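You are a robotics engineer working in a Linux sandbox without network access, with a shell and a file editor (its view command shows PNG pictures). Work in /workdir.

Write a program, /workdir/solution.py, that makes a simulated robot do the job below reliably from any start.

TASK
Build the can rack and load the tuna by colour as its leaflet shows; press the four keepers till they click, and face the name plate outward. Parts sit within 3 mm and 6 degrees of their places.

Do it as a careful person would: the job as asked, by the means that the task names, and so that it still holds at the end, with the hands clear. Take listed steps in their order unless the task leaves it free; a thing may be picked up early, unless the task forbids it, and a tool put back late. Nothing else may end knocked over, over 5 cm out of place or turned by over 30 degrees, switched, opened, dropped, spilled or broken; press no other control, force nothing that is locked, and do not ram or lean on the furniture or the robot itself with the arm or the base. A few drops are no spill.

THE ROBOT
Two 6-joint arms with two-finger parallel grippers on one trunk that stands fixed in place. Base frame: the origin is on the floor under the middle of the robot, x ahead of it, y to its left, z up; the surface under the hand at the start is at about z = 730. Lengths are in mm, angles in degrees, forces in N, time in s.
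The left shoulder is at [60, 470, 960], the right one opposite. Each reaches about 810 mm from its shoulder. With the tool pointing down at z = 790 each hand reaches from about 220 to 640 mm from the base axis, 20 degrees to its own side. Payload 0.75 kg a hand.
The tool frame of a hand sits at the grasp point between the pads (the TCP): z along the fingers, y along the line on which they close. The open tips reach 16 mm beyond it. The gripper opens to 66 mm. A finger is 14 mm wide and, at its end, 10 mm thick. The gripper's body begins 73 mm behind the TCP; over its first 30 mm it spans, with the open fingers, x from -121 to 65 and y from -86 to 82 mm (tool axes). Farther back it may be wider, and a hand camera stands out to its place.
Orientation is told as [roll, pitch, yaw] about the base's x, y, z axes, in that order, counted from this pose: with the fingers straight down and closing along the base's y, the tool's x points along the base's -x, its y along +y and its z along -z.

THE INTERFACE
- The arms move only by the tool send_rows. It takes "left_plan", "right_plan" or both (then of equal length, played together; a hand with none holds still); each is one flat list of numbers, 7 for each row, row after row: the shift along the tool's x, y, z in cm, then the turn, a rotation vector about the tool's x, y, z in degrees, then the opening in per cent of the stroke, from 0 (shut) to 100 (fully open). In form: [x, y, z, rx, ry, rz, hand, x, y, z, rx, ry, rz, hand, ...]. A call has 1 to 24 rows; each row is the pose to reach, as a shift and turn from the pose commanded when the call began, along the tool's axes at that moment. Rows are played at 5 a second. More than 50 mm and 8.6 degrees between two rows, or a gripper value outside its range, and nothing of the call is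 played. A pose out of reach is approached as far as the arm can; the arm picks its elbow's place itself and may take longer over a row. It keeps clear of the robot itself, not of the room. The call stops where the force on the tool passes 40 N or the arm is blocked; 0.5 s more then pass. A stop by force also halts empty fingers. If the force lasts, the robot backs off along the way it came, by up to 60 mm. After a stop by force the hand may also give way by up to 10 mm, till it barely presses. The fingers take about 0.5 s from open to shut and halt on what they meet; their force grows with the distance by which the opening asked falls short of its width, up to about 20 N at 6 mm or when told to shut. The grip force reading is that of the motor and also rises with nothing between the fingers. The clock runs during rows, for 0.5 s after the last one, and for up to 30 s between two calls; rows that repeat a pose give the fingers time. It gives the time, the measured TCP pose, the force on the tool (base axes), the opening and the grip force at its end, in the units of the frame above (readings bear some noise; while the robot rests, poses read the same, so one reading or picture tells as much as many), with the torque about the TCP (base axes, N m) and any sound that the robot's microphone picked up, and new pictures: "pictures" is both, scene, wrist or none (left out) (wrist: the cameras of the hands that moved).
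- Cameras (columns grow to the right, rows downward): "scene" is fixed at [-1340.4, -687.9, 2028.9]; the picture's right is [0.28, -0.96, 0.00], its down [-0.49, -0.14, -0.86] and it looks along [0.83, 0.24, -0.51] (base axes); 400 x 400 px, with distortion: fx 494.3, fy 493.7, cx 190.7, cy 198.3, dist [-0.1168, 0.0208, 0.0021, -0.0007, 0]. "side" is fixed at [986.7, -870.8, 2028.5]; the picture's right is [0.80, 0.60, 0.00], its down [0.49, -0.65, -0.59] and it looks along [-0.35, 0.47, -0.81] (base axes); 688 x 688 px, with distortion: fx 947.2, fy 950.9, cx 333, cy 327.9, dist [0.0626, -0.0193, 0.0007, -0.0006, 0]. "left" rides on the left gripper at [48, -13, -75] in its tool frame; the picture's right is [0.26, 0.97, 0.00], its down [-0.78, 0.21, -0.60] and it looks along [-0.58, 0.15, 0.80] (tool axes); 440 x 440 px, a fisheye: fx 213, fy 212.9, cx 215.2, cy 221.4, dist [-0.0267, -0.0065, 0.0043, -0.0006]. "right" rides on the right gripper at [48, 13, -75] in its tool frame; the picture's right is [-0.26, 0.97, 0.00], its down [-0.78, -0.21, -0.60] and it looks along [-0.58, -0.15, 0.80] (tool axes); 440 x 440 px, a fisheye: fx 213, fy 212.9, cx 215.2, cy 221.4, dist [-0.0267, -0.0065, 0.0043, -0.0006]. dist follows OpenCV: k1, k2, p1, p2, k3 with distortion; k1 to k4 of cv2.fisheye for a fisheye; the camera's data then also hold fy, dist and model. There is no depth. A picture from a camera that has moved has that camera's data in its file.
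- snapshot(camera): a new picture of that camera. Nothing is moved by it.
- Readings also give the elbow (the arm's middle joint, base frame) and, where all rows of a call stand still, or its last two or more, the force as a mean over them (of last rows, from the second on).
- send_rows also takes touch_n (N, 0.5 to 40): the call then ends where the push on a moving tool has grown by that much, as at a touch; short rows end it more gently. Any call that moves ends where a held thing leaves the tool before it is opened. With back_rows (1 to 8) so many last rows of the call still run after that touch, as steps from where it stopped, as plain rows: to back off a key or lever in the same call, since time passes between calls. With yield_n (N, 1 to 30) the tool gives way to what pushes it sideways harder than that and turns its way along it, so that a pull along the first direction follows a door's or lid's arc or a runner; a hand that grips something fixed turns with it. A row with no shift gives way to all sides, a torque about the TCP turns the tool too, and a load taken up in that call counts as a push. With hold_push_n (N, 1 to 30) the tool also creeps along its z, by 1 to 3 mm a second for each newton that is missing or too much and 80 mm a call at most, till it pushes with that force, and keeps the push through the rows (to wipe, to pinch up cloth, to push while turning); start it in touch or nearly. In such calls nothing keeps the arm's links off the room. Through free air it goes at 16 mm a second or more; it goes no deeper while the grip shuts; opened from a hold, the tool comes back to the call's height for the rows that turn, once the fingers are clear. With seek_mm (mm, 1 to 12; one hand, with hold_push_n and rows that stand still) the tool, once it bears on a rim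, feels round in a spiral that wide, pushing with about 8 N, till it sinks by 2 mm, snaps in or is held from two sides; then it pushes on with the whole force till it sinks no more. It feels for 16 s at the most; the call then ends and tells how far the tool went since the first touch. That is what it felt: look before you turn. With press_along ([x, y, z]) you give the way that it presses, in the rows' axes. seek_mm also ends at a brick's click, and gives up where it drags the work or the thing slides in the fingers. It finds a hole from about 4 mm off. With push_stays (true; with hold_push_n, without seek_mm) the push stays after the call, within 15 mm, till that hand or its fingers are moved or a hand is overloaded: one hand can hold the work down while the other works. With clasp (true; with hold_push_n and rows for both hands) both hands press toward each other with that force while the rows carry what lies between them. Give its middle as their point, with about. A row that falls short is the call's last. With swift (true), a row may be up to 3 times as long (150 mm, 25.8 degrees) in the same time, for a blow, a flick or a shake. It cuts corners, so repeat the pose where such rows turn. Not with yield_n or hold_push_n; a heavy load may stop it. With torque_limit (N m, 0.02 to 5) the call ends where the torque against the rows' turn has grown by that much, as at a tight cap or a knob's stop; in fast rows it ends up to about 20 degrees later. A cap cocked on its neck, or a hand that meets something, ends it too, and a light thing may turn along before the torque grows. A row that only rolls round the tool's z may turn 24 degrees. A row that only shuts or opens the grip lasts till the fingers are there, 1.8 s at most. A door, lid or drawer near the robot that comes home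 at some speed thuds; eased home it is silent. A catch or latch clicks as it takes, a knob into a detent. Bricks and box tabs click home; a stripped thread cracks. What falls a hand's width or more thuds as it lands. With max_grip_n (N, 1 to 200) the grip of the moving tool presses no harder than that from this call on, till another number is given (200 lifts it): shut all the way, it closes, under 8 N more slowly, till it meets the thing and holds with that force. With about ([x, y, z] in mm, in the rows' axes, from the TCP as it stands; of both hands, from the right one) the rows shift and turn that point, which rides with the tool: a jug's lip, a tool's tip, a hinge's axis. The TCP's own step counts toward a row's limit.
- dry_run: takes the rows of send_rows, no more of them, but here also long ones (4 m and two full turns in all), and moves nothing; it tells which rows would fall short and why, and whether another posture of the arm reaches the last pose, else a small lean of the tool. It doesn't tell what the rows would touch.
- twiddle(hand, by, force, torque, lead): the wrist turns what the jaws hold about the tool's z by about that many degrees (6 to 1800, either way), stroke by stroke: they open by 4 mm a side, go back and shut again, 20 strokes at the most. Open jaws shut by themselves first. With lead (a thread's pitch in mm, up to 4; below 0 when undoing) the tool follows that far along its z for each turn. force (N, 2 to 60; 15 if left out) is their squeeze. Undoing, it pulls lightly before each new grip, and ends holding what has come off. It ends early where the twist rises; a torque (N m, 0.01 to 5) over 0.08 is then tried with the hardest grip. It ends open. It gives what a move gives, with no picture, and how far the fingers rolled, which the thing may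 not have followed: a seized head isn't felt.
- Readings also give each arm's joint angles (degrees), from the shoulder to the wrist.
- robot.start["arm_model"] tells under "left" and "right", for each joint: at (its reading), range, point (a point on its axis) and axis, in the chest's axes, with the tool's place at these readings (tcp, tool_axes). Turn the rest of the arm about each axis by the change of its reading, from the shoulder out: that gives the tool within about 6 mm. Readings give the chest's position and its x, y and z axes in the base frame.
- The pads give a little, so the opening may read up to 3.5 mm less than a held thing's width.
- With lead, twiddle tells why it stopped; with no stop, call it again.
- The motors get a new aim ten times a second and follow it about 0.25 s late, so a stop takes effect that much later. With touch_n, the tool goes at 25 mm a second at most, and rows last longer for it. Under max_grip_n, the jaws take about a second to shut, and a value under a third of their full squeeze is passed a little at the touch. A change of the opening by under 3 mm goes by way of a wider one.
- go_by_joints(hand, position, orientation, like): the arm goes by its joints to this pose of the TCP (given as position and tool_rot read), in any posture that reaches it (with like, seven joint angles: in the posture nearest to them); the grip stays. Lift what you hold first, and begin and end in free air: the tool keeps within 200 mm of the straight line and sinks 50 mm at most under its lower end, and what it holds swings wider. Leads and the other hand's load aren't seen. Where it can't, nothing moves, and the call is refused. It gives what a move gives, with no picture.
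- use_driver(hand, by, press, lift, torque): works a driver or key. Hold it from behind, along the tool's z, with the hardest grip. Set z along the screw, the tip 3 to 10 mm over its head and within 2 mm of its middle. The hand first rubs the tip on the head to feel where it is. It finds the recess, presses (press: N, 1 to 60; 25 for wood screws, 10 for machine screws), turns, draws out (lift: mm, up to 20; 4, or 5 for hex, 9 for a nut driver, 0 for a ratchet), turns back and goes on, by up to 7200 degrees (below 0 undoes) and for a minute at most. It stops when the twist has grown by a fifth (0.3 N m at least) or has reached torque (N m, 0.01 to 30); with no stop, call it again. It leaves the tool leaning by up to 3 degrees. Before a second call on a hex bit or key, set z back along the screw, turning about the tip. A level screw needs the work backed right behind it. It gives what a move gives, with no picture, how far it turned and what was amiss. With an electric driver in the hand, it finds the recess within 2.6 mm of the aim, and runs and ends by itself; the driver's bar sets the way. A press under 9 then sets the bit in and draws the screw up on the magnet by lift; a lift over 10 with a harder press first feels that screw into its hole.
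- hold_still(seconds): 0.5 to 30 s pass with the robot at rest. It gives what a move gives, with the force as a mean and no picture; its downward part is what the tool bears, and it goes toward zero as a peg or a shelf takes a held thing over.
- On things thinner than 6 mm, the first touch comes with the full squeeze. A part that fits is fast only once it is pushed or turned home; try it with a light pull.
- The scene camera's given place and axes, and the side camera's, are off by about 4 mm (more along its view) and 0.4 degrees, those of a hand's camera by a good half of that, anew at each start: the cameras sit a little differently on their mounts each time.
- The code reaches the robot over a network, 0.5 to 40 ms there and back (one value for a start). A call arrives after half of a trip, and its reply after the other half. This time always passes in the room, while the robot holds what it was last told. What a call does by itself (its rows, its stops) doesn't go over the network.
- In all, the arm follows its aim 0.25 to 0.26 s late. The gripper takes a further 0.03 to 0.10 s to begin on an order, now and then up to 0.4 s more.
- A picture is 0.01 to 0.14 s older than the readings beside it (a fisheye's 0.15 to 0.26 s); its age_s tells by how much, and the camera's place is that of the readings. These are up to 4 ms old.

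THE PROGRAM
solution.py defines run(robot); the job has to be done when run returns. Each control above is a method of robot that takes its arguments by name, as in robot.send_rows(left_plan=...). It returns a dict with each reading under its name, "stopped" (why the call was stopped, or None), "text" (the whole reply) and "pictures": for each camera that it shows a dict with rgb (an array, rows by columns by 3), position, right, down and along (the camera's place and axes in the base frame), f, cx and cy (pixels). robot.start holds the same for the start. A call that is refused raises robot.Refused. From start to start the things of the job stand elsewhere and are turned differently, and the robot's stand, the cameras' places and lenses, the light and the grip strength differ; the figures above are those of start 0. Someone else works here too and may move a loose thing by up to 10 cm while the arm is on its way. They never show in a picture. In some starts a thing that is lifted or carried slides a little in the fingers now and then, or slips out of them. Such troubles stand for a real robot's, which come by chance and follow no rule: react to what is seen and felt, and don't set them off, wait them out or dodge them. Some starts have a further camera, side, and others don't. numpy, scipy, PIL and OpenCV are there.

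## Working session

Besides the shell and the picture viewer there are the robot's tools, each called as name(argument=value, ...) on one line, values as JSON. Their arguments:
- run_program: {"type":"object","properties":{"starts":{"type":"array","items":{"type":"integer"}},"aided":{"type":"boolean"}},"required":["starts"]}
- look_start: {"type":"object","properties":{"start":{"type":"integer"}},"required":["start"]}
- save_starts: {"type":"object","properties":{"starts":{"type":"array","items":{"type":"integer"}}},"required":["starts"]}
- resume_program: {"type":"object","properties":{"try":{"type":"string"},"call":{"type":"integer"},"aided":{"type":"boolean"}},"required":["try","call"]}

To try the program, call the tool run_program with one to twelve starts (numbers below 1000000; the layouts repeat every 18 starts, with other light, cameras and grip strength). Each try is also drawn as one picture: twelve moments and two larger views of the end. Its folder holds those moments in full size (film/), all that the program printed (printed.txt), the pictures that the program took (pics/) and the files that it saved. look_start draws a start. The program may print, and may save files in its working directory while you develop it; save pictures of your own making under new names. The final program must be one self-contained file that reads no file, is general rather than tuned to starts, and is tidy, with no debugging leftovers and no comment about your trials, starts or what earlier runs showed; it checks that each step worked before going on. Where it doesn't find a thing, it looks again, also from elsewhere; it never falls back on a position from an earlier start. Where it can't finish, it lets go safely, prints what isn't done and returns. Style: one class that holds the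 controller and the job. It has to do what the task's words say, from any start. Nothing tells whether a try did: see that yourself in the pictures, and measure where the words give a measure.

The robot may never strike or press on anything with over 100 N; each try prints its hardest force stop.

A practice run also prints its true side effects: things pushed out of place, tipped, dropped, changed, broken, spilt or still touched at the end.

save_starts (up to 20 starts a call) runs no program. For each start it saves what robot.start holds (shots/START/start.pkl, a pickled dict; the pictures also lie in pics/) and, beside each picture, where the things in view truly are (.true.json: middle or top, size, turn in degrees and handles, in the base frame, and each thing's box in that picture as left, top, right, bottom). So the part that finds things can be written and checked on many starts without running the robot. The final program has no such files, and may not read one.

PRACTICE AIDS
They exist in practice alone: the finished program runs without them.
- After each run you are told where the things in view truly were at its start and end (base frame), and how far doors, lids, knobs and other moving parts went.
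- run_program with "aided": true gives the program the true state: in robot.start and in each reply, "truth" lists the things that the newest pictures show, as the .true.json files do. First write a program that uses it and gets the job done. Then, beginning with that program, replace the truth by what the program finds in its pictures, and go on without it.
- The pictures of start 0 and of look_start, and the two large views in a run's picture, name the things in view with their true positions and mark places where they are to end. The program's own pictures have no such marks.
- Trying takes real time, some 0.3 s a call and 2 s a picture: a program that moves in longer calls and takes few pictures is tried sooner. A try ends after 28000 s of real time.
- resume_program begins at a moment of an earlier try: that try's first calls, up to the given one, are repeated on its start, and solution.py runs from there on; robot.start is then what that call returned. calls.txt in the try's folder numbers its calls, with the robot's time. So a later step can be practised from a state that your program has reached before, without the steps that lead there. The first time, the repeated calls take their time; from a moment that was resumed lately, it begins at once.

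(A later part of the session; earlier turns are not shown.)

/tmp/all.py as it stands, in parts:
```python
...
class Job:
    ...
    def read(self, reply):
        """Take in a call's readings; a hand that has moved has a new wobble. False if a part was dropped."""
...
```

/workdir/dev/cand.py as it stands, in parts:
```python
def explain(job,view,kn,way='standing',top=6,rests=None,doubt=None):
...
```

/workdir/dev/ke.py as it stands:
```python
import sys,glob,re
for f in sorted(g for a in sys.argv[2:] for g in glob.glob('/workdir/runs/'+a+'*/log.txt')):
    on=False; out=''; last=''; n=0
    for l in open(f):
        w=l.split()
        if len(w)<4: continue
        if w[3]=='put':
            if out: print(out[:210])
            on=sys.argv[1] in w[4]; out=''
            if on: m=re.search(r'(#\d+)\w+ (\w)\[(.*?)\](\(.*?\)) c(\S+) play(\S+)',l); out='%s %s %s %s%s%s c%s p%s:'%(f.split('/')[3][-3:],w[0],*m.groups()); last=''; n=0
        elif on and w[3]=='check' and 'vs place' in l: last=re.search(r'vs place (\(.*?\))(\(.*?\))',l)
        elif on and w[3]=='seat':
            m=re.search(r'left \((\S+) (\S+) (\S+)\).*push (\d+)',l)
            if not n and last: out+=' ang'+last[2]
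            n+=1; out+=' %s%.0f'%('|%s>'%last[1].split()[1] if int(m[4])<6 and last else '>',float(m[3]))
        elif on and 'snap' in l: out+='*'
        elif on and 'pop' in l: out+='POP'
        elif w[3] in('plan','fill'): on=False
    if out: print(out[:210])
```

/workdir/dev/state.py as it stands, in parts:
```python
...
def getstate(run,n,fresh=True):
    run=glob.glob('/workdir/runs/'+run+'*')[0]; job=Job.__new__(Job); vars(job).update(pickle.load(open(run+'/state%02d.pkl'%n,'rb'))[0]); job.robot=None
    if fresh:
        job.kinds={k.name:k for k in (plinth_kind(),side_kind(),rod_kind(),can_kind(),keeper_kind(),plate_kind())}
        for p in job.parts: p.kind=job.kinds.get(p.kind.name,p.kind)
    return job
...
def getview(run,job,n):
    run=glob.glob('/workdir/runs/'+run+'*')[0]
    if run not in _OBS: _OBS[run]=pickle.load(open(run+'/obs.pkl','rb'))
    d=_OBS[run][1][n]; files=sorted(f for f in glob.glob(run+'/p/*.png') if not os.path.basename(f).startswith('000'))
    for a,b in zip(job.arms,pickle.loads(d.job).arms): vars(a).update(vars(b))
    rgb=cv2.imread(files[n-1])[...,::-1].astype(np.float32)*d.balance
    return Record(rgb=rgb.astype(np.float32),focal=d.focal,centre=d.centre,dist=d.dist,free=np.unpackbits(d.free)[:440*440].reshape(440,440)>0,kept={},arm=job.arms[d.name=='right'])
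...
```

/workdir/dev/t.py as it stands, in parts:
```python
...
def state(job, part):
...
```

```bash
cd /workdir; python dev/lg.py 015_start127 279 303 | cut -c1-140; python dev/lg.py 015_start142 246 265 | cut -c1-140; python dev/lg.py 015_start130 277 296 | cut -c1-140;  python dev/lg.py 015_start130 88 104 | cut -c1-140; python dev/ke.py keeper 015_start126 015_start127 015_start130 015_start131 015_start133 015_start135 015_start137 015_start138 015_start142 | cut -c1-200
```

```text
279/108 check L ke31 0.78 @(1.1 -0.1 -1.0)(0.2 0.1 0.3)
279/108 judge L ke31 OK
279/108 fill #9ke
279/108 plan -> [R(25 0 0) c10.1 p22.0, L(28 1 6) c4.1 p16, R(0 0 3) c3.6 p16, R(0 0 3) c0.8 p22.0] [9s cpu]
279/108 inspect ke27
281/109 forget ke27
281/109 disc ke -> [ke32] (405 -446 741)0.65
283/110 forget ke27
283/110 forget ke27
283/110 plan -> [R(0 0 3) c2.9 p15.0, R(0 0 3) c0.8 p22.0]
283/110 inspect ke32
285/111 forget ke32
287/112 forget ke32
287/112 disc ke -> [ke33] (400 -459 740)0.72
287/112 plan -> [R(0 0 -6) c5.0 p22.0, L(28 1 6) c3.6 p16, R(0 0 3) c3.6 p16, R(0 0 3) c0.9 p22.0]
287/112 pick R(0 0 -6) c5.0 p22.0
289/113 check R ke33 0.41
291/114 check R ke33 -> False share 0.41
292/114 grab ke33 R(0 0 -6) c5.0 p22.0 -> False width 39.8
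292/114 inspect ke33
294/115 forget ke33
296/116 forget ke33
296/116 disc ke -> [ke34] (399 -459 741)0.43
296/116 plan -> [R(0 0 -6) c8.9 p22.0, L(28 1 6) c3.5 p16, R(0 0 3) c3.6 p16, R(0 0 3) c0.9 p22.0]
296/116 inspect ke34
298/117 forget ke34
298/117 disc ke -> [ke35] (406 -446 741)0.58
298/117 plan -> [R(0 0 3) c8.4 p22.0, R(0 0 3) c0.8 p22.0]
298/117 pick R(0 0 3) c8.4 p22.0
300/118 check R ke35 0.66
302/119 check R ke35 0.60
246/88 check R ke28 0.80 @(0.4 0 0.4)(0.2 0.7 -0.5)
246/88 judge R ke28 OK
246/88 fill #8ke
246/88 plan -> [R(26 0 8) c2.6 p22.0, L(0 0 3) c4.8 p16, L(0 0 3) c1.2 p22.0] [10s cpu]
246/88 pick R(26 0 8) c2.6 p22.0
249/89 check R ke26 -> False share 0.79
250/89 grab ke26 R(26 0 8) c2.6 p22.0 -> False width 34.5
250/89 inspect ke26
252/90 forget ke26
254/91 forget ke26
256/92 forget ke26
258/93 forget ke26
260/94 forget ke26
260/94 forget ke26
260/94 plan -> [R(26 0 8) c2.5 p22.0, L(0 0 3) c5.1 p16, L(0 0 3) c1.3 p22.0] [9s cpu]
260/94 inspect ke29
262/95 forget ke29
262/95 disc ke -> [ke30] (594 -380 751)0.85
262/95 plan -> [R(26 0 8) c2.1 p22.0, L(0 0 3) c5.1 p16, L(0 0 3) c1.3 p22.0] [10s cpu]
262/95 pick R(26 0 8) c2.1 p22.0
264/96 check R ke30 0.70
277/108 check L rod22 0.74 @(0 -0.4 0.3)(-0.2 0 -0.1) errP (0 -1.7 0.2) tilt 31
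277/108 judge L rod22 OK
277/108 fill #6ke
277/108 plan -> [R(27 0 7) c3.2 p22.0, L(0 0 3) c4.4 p16, L(0 0 3) c1.6 p22.0] [30s cpu]
277/108 inspect ke18
279/109 forget ke18
279/109 disc ke -> [ke29] (548 -501 739)0.84
279/109 plan -> [R(27 0 7) c2.4 p22.0, L(0 0 3) c4.4 p16, L(0 0 3) c1.6 p22.0] [21s cpu]
279/109 pick R(27 0 7) c2.4 p22.0
281/110 check R ke29 0.45
283/111 check R ke29 0.42
285/112 check R ke29 -> False share 0.42
286/112 grab ke29 R(27 0 7) c2.4 p22.0 -> False width 33.9
286/112 inspect ke29
288/113 forget ke29
288/113 disc ke -> [ke30] (548 -501 739)0.79
288/113 plan -> [R(25 0 8) c3.1 p10.0, L(0 0 3) c5.2 p16, L(0 0 3) c1.6 p22.0] [20s cpu]
288/113 inspect ke21
290/114 forget ke21
290/114 disc ke -> [ke31] (615 -274 751)0.84
290/114 plan -> [R(25 0 8) c2.6 p10.0, L(0 0 3) c5.2 p16, L(0 0 3) c1.6 p22.0] [23s cpu]
290/114 pick R(25 0 8) c2.6 p10.0
292/115 check R ke31 0.87
294/116 check R ke31 0.87
296/117 check R ke31 0.81
88/31 check L side24 0.81 @(-1.3 -0.2 0.2)(-0.2 -0.2 0) errP (-2.8 0.1 0.5) tilt 0
88/31 judge L side24 OK
88/31 fill #2rod
88/31 plan -> [L(0 25 0) c3.0 p22.0, R(0 25 0) c3.2 p16, R(0 25 0) c2.0 p22.0] [17s cpu]
88/31 pick L(0 25 0) c3.0 p22.0
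90/32 check L rod25 0.77 errP (-1.4 -0.8 0.4) tilt 0
92/33 check L rod25 0.76 errP (-1.1 -0.6 0.2) tilt 0
94/34 check L rod25 0.73 errP (-1.3 -0.5 0.2) tilt 0
95/34 grab rod25 L(0 25 0) c3.0 p22.0 -> True width 8.9
96/34 lose L
96/34 glide L (412 205 794) -> False
96/34 inspect rod25
98/35 forget rod25
98/35 disc rod -> [rod28] (413 222 760)0.67
98/35 plan -> [L(0 25 0) c3.4 p22.0, R(0 25 0) c3.1 p16, R(0 25 0) c2.0 p22.0]
98/35 pick L(0 25 0) c3.4 p22.0
100/36 check L rod28 0.80 errP (-0.2 -2.5 1.1) tilt 0
102/37 check L rod28 0.78 errP (-0.5 -1.9 1.0) tilt 0
104/38 check L rod28 0.72 errP (-0.7 -1.6 0.9) tilt 0
126 243 #6 L(11 0 8)(-0.9 -0.0 -0.3) c2.1 p22.0:* ang(-0.1 -0.5 0.0) |-0.2>2
126 269 #7 R(0 -0 3)(-0.2 -0.0 -1.0) c-0.9 p22.0:* ang(-0.2 0.1 0.0) |0.1>-2
126 293 #8 R(1 0 3)(-0.7 -0.0 -0.7) c0.6 p22.0: ang(-0.1 -0.3 -0.0) |-0.2>10* |-1.2>1
126 324 #9 R(-0 0 2)(0.0 0.0 -1.0) c-1.2 p22.0:* ang(-0.0 -0.5 -0.0) |-2.4>1
127 195 #6 L(-0 -0 1)(-0.7 -0.0 -0.7) c-0.7 p22.0:* ang(-0.4 0.1 0.2) |0.8>0
127 220 #7 R(0 -0 3)(-0.2 -0.0 -1.0) c-1.2 p22.0:* ang(-0.4 0.4 -0.3) |-0.0>-1
127 267 #8 L(0 0 2)(-0.5 -0.0 -0.9) c-0.7 p22.0: ang(-0.3 -0.1 0.1) |-0.8>0* >-1
127 307 #9 R(1 -0 2)(-0.0 -0.0 -1.0) c-1.2 p22.0:* ang(0.1 -0.2 0.1) |0.8>0
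130 311 #6 L(-1 -0 1)(-0.8 0.0 -0.5) c-0.2 p22.0: ang(-0.3 -0.4 0.1) |-1.0>11 |-1.0>10* |-0.8>2
130 338 #7 R(-0 0 2)(-0.7 -0.0 -0.7) c-0.5 p22.0:* ang(0.3 -0.2 0.1) |-0.2>1
130 378 #8 L(-0 -0 3)(-0.9 0.0 -0.5) c-0.3 p22.0: ang(-0.1 -0.2 0.1) |-1.5>10* |-0.4>2
131 194 #6 L(0 0 3)(-0.7 0.0 -0.7) c-0.7 p22.0:* ang(-0.0 -0.0 0.1) |0.0>0
131 215 #7 R(1 -0 3)(-0.2 -0.0 -1.0) c-1.2 p22.0: ang(-0.4 -0.0 -0.2) |1.8>12* |-2.2>0
131 256 #8 L(-1 0 2)(-0.9 0.0 -0.5) c-0.2 p22.0: ang(0.1 -0.2 0.4) |0.3>13 |-0.4>10* |-0.5>1
131 327 #9 R(2 0 4)(0.0 0.0 -1.0) c-1.1 p22.0: ang(-0.3 0.3 0.1) |1.2>6* >-2
133 193 #6 L(1 0 2)(-0.7 -0.0 -0.7) c-0.6 p22.0:* ang(-0.2 -0.1 -0.1) |0.5>-0
133 214 #7 R(1 -0 2)(-0.2 -0.0 -1.0) c-1.2 p22.0:* ang(-0.1 -0.2 0.0) |1.0>1
133 279 #8 L(1 -0 2)(-0.3 -0.0 -1.0) c-1.0 p22.0:* ang(-0.2 0.1 -0.2) |-0.1>0
133 305 #9 R(1 -0 12)(-0.0 0.0 -1.0) c-1.3 p22.0:* ang(-0.4 0.0 0.3) |0.4>1
135 257 #6 L(0 -0 4)(-0.9 0.0 -0.5) c-0.2 p22.0: ang(-0.5 -0.4 0.0) |-1.6>11 |-0.2>3* >2
135 289 #7 R(1 -0 4)(-0.2 -0.0 -1.0) c-1.2 p22.0:* ang(-0.3 0.4 -0.2) |-0.8>0
135 312 #8 R(0 -0 3)(-0.5 0.0 -0.9) c-0.7 p22.0:* ang(-0.8 1.4 -0.4) |-1.2>0
135 363 #9 R(-1 0 2)(-0.3 0.0 -1.0) c-1.0 p22.0:* ang(-0.2 0.4 -0.1) |-1.0>0
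137 190 #6 L(-4 -0 5)(-0.7 0.0 -0.7) c-0.3 p22.0:* ang(-0.1 0.6 -0.2) |0.6>-0
137 215 #7 R(1 -0 3)(-0.3 -0.0 -1.0) c-1.0 p22.0:* ang(0.0 -0.4 0.1) |0.5>2
137 247 #8 L(-2 0 1)(-0.7 -0.0 -0.7) c-0.3 p22.0:* ang(-0.1 0.3 -0.0) |0.3>0
137 279 #9 R(0 0 2)(-0.0 0.0 -1.0) c-1.1 p22.0:* ang(-0.4 -0.0 0.1) |-1.6>-0
138 237 #6 L(-1 -0 4)(-0.7 -0.0 -0.7) c-0.0 p22.0:* ang(0.1 0.1 -0.2) |0.6>-0
138 260 #7 R(-1 -0 4)(-0.2 -0.0 -1.0) c1.4 p22.0:
138 260 #7 R(-1 -0 4)(-0.2 -0.0 -1.0) c5.4 p22.0:
138 292 #7 R(0 0 2)(-0.5 -0.0 -0.9) c-0.7 p22.0:* ang(0.1 -0.0 0.0) |0.2>0
138 326 #8 L(1 -0 4)(-0.7 -0.0 -0.7) c-0.5 p22.0:* ang(-0.3 0.5 -0.2) |0.1>0
138 421 #9 R(0 -0 3)(-0.3 -0.0 -1.0) c-1.1 p22.0: ang(0.0 -0.1 -0.4) |-0.4>11* |-1.3>1
142 211 #6 L(-1 -0 1)(-0.7 -0.0 -0.7) c3.8 p6.0:* ang(-0.1 -0.1 0.2) |0.5>1
142 234 #7 R(1 0 1)(-0.5 -0.0 -0.9) c-0.8 p22.0:* ang(0.5 -0.3 -0.3) |0.5>1
142 286 #8 L(0 -0 3)(-0.7 -0.0 -0.7) c-0.7 p22.0:* ang(-0.3 0.1 -0.1) |-2.0>1
142 305 #9 R(-1 0 4)(0.0 -0.0 -1.0) c-1.2 p22.0:* ang(-0.0 0.0 -0.3) |-0.8>-1
```

```bash
cd /workdir; export OMP_NUM_THREADS=1; S=1.1 W=4 K=1 python dev/vo.py 015_start142 89:keeper26 90:x 91:x 92:x 93:x 94:x 95:keeper30 | grep keeper | cut -c1-150; cp v/a.png v/b.png; S=1.1 W=4 K=1 python dev/vo.py 015_start127 109:keeper32 111:x 112:keeper33 113:keeper33 114:keeper33 115:x 117:keeper35 118:keeper35 | grep keeper | cut -c1-150; grep -n "ke.*26\|keeper29" runs/015_start142/log.txt | head -8 | cut -c1-160
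```

```text
89 keeper26 share 0.01 seen 205 merit 0.01 [-0. -0. -0.  0.  0. -0.] sig [1.4 1.2 1.9 2.4 2.1 1.1]
89 keeper26 share 0.02 seen 205 merit 0.02 [ 0.2  0.8  0.3 -0.1  0.1 -0.1] sig [3.3 3.2 2.5 3.  2.7 2.6]
89 keeper26 share 0.03 seen 167 merit 0.03 [ 0.1 -0.2 -0.1 -0.1  0.4 -0.8] sig [7.1 7.  4.1 6.5 6.4 8. ]
95 keeper30 share 0.85 seen 278 merit 0.84 [-0.2 -2.4  1.8 -0.3 -0.5 -1. ] sig [8.  5.8 6.9 6.  4.8 5.4]
109 keeper32 share 0.65 seen 213 merit 0.65 [-2.4  0.2  2.6  0.8  0.2  2.4] sig [8.  6.4 6.4 6.  5.1 5.1]
112 keeper33 share 0.72 seen 99 merit 0.71 [-0.2 -0.1  0.5  1.8  4.3  0.6] sig [8.  7.4 5.2 6.  5.6 4.5]
113 keeper33 share 0.41 seen 269 merit 0.39 [ 4.   1.6  3.3  3.4  0.9 -0.4] sig [1.5 1.5 3.8 5.5 3.5 1.9]
113 keeper33 share 0.44 seen 274 merit 0.43 [ 4.   1.7  1.4 -0.5 -1.5 -0.7] sig [3.3 3.3 4.1 5.8 3.9 3.1]
113 keeper33 share 0.43 seen 277 merit 0.43 [ 3.9  1.8  0.5 -2.1 -2.2 -0.5] sig [7.1 7.1 5.2 8.1 7.  8.2]
114 keeper33 share 0.25 seen 243 merit 0.25 [ 0.4  0.   0.1 -0.6 -1.5 -0.2] sig [0.7 0.8 1.6 4.2 2.4 0.9]
114 keeper33 share 0.35 seen 312 merit 0.35 [ 0.5 -0.1 -0.1 -0.8 -0.3 -0.2] sig [3.1 3.1 2.2 4.5 3.  2.5]
114 keeper33 share 0.37 seen 315 merit 0.37 [ 0.5  0.3 -0.9 -2.3 -5.1 -0.6] sig [7.  7.  3.9 7.3 6.5 8. ]
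117 keeper35 share 0.58 seen 279 merit 0.58 [ 0.1 -0.1  2.2  1.8 -0.4  0. ] sig [8.  5.8 7.  6.  4.8 5.4]
118 keeper35 share 0.66 seen 319 merit 0.66 [-1.3  0.4 -0.6 -0.6 -0.2  0.8] sig [1.5 1.2 1.8 2.8 1.6 2. ]
133:183 p65   425s  plan [keeper14, keeper15, keeper18, keeper25] #6keeper -> [R[(26 0 8)](-0.5 0.0 -0.9) c2.2 play22.0, L[(0 0 3)](-0.7 0.0 -0.7) c4.8 play16, 
136:185 p66   444s   discover view keeper -> [keeper26] (654 -425 751)0.79
137:185 p66   444s  plan [keeper14, keeper15, keeper25, keeper26] #6keeper -> [R[(27 0 7)](-0.7 0.0 -0.7) c2.5 play22.0, L[(0 0 3)](-0.7 0.0 -0.7) c4.5 play16, 
141:187 p67   472s  plan [keeper15, keeper25, keeper26, keeper27] #6keeper -> [R[(27 0 7)](-0.7 0.0 -0.7) c2.3 play22.0, L[(0 0 3)](-0.7 0.0 -0.7) c4.5 play16, 
148:198 p71   508s  plan [keeper27] #6keeper -> [R[(26 0 7)](-0.7 0.0 -0.7) c0.0 play, L[(0 0 3)](-0.7 0.0 -0.7) c4.5 play16, L[(0 0 3)](-0.7 0.0 -0.7) c1.4 pla
165:223 p79   561s  plan [keeper15, keeper25, keeper26] #7keeper -> [R[(0 0 3)](-0.5 0.0 -0.9) c1.8 play22.0, R[(0 0 3)](-0.5 0.0 -0.9) c1.0 play22.0]  [16s cpu
168:225 p80   581s   discover view keeper -> [keeper28, keeper29] (667 -284 752)0.87 (593 -381 752)0.80
169:225 p80   581s  plan [keeper25, keeper26, keeper28, keeper29] #7keeper -> [R[(0 0 3)](-0.5 0.0 -0.9) c1.8 play22.0, R[(0 0 3)](-0.5 0.0 -0.9) c1.0 play22.0]
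```

View /workdir/v/b.png

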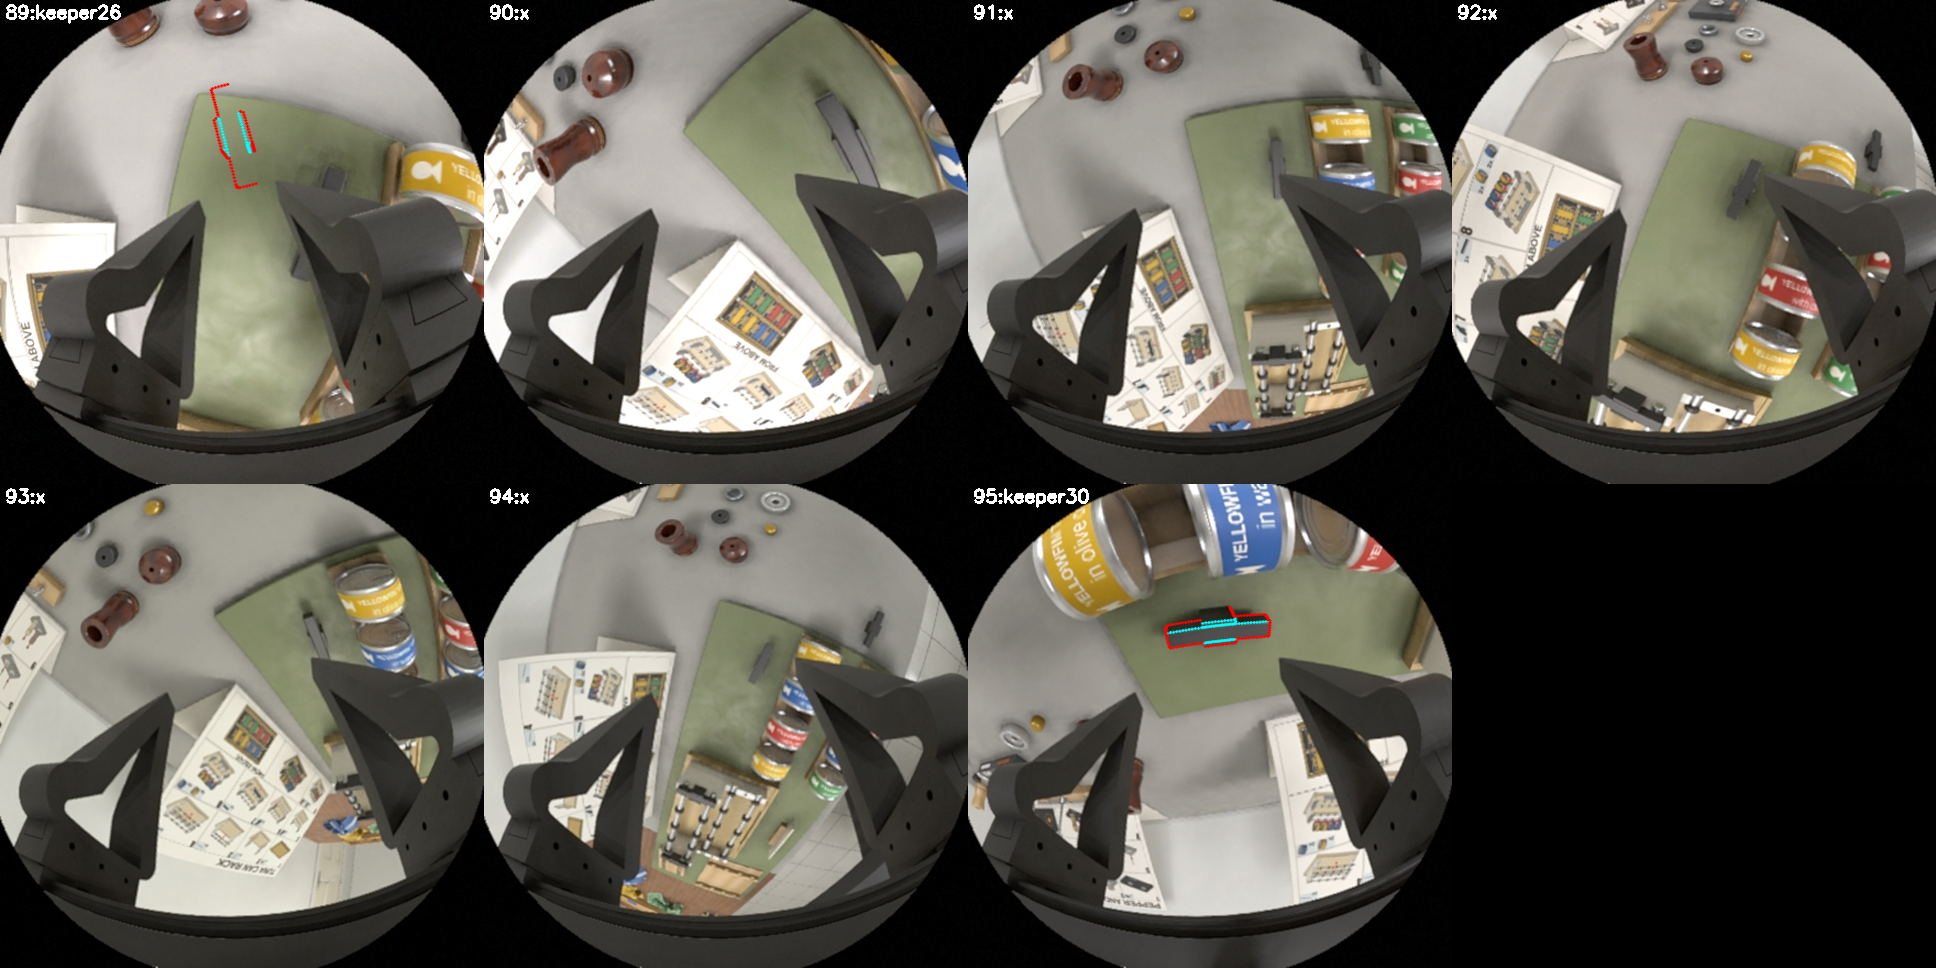

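View /workdir/v/a.png

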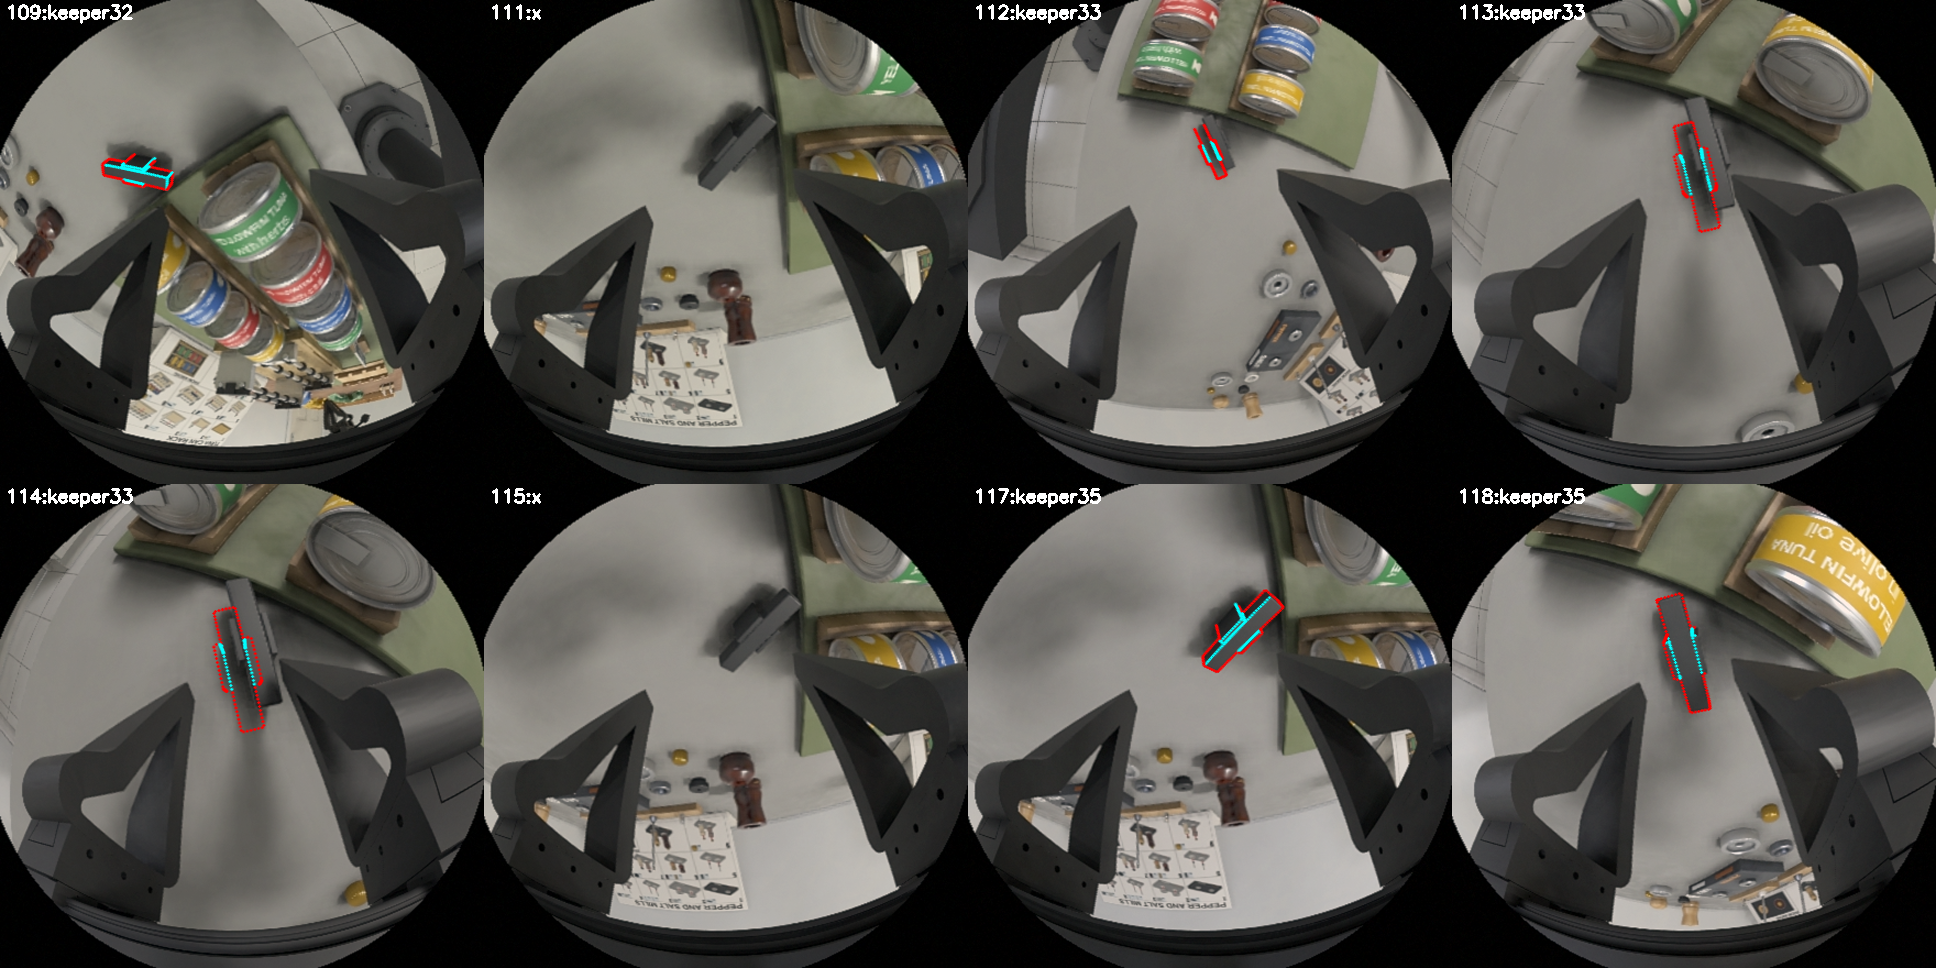

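```bash
cd /workdir; export OMP_NUM_THREADS=1; cat dev/cand.py; cat > /tmp/q2.py <<'E'
exec(open('/workdir/dev/state.py').read())
job=getstate('015_start127',9); job.parts=[p for p in job.parts if p.kind.name!='keeper' or p.place]
for n in (110,111,112,115,116):
    print(n); explain(job,getview('015_start127',job,n),job.kinds['keeper'],'lying')
E
python /tmp/q2.py | cut -c1-170
```

```text
def explain(job,view,kn,way='standing',top=6,rests=None,doubt=None):
    kind=job.kinds[kn]; camera=job.camera(view.arm); screens=job.screens(view.arm,None); tumbled=way=='tumbled'; doubt=doubt or ((10,7) if tumbled else kind.doubt)
    root=np.kron(np.eye(2),camera[:3,:3].T)*np.r_[4,4,doubt[0],doubt[1],doubt[1],150/kind.shape.radius]
    if kind.shape.look=='dark': view=masked(view,[(job.mat.kind.rim,inv(camera)@job.where(job.mat))])
    unknown=masked(view,[(p.shape,inv(camera)@job.where(p)) for p in job.parts if p.kind.grasps and not p.lost]); out=[]
    floor=functools.partial(job.floor,anywhere=way!='standing')
    for r,rest in enumerate(kind.rests):
        if (way=='standing' and r) or (tumbled and kind.stand and not r): continue
        for rough,twin in itertools.product(sweep(unknown,kind.shape,rest,camera,floor,2*kind.count+8,tumbled),kind.twins):
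            rough=rough@twin; at=inv(camera)@rough; stand=[(kind.stand,at)] if kind.stand and r==0 else []
            f=fit_shape(view,kind.shape,at,root@root.T,screens+stand)
            if f.seen: out.append((f.merit,f,r,rough,job.taken(kind,rough),in_view(view,kind.shape,at,screens),label_colour(view,kind,f.at,screens+stand) if kind.colours else ''))
    out.sort(key=lambda o:-o[0]); P=inv(job.where(job.plinth))
    for m,f,r,rough,tk,iv,col in out[:top]: print('  rest',r,(P@camera@f.at)[:3,3].round(),'yaw %.0f merit %.2f seen %.0f paint %.2f weakest %.2f'%(yaw_of(rough),m,f.seen,f.paint,f.weakest),'taken' if tk else '','' if f.whole else 'part','view %.2f'%iv,col)
    return out
110Traceback (most recent call last):
  File "/tmp/q2.py", line 4, in <module>
    print(n); explain(job,getview('015_start127',job,n),job.kinds['keeper'],'lying')
              ~~~~~~~^^^^^^^^^^^^^^^^^^^^^^^^^^^^^^^^^^^^^^^^^^^^^^^^^^^^^^^^^^^^^^^
  File "<string>", line 2, in explain
TypeError: unhashable type: 'types.SimpleNamespace'
```

```bash
cd /workdir; export OMP_NUM_THREADS=1; sed -i "s/job.kinds\['keeper'\],'lying')/'keeper','lying',4)/" /tmp/q2.py; python /tmp/q2.py | cut -c1-170
```

```text
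110
  rest 2 [ -64. -407.  -20.] yaw 0 merit 0.74 seen 27 paint 1.00 weakest 0.56  part view 0.46 
  rest 1 [-172. -404.  -22.] yaw -2 merit 0.69 seen 93 paint 0.91 weakest 0.49   view 0.62 
  rest 2 [-152. -407.  -20.] yaw 0 merit 0.60 seen 39 paint 0.90 weakest 0.33  part view 0.38 
  rest 2 [-168. -339.   -8.] yaw 0 merit 0.57 seen 49 paint 0.60 weakest 0.31 taken part view 0.46 
111
  rest 0 [-163. -407.  -19.] yaw -179 merit 0.55 seen 51 paint 0.87 weakest 0.07  part view 0.38 
  rest 0 [-156. -408.  -18.] yaw -180 merit 0.50 seen 80 paint 0.84 weakest 0.21  part view 0.50 
  rest 2 [-168. -410.  -21.] yaw 0 merit 0.50 seen 69 paint 0.94 weakest 0.47  part view 0.21 
  rest 2 [-146. -410.  -21.] yaw 0 merit 0.49 seen 55 paint 0.80 weakest 0.36   view 0.33 
112
  rest 1 [ -47. -404.  -21.] yaw 2 merit 0.74 seen 63 paint 0.97 weakest 0.49 taken  view 0.58 
  rest 2 [-164. -408.  -20.] yaw 0 merit 0.66 seen 37 paint 1.00 weakest 0.28   view 0.42 
  rest 1 [ -65. -403.  -21.] yaw -2 merit 0.66 seen 77 paint 0.89 weakest 0.26 taken  view 0.58 
  rest 2 [ -91. -457.  -20.] yaw 0 merit 0.62 seen 89 paint 1.00 weakest 0.44   view 1.00 
115
  rest 0 [ -86. -444.  -19.] yaw 131 merit 0.61 seen 268 paint 1.00 weakest 0.23   view 1.00 
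  rest 0 [ -87. -443.  -18.] yaw -51 merit 0.56 seen 299 paint 1.00 weakest 0.25   view 0.88 
  rest 2 [-149. -412.  -21.] yaw 0 merit 0.51 seen 58 paint 0.75 weakest 0.51  part view 0.42 
  rest 2 [-154. -408.  -20.] yaw 0 merit 0.50 seen 99 paint 0.73 weakest 0.24  part view 0.38 
116
  rest 1 [-162. -410.  -22.] yaw 178 merit 0.69 seen 50 paint 1.00 weakest 0.41  part view 0.33 
  rest 1 [-163. -410.  -22.] yaw 180 merit 0.69 seen 51 paint 0.97 weakest 0.37  part view 0.33 
  rest 2 [-169. -405.  -20.] yaw 0 merit 0.69 seen 36 paint 0.96 weakest 0.50  part view 0.54 
  rest 1 [ -62. -404.  -21.] yaw -4 merit 0.66 seen 65 paint 0.89 weakest 0.33 taken  view 0.54 
```

```bash
cd /workdir && wc -l src/*.py && ls runs | tail -20
```

```text
    91 src/a_geom.py
   120 src/b_shapes.py
   318 src/c_view.py
    94 src/d_arm.py
    71 src/e_hand.py
   235 src/f_parts.py
   178 src/j1_belief.py
   159 src/j2_drive.py
   172 src/j3_find.py
   119 src/j4_plan.py
   215 src/j5_skills.py
   104 src/j6_job.py
  1876 total
014_start108
014_start109
014_start110
014_start112
014_start114
014_start116
014_start120
014_start124
015_start126
015_start127
015_start129
015_start130
015_start131
015_start133
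015_start135
015_start136
015_start137
015_start138
015_start140
015_start142
```

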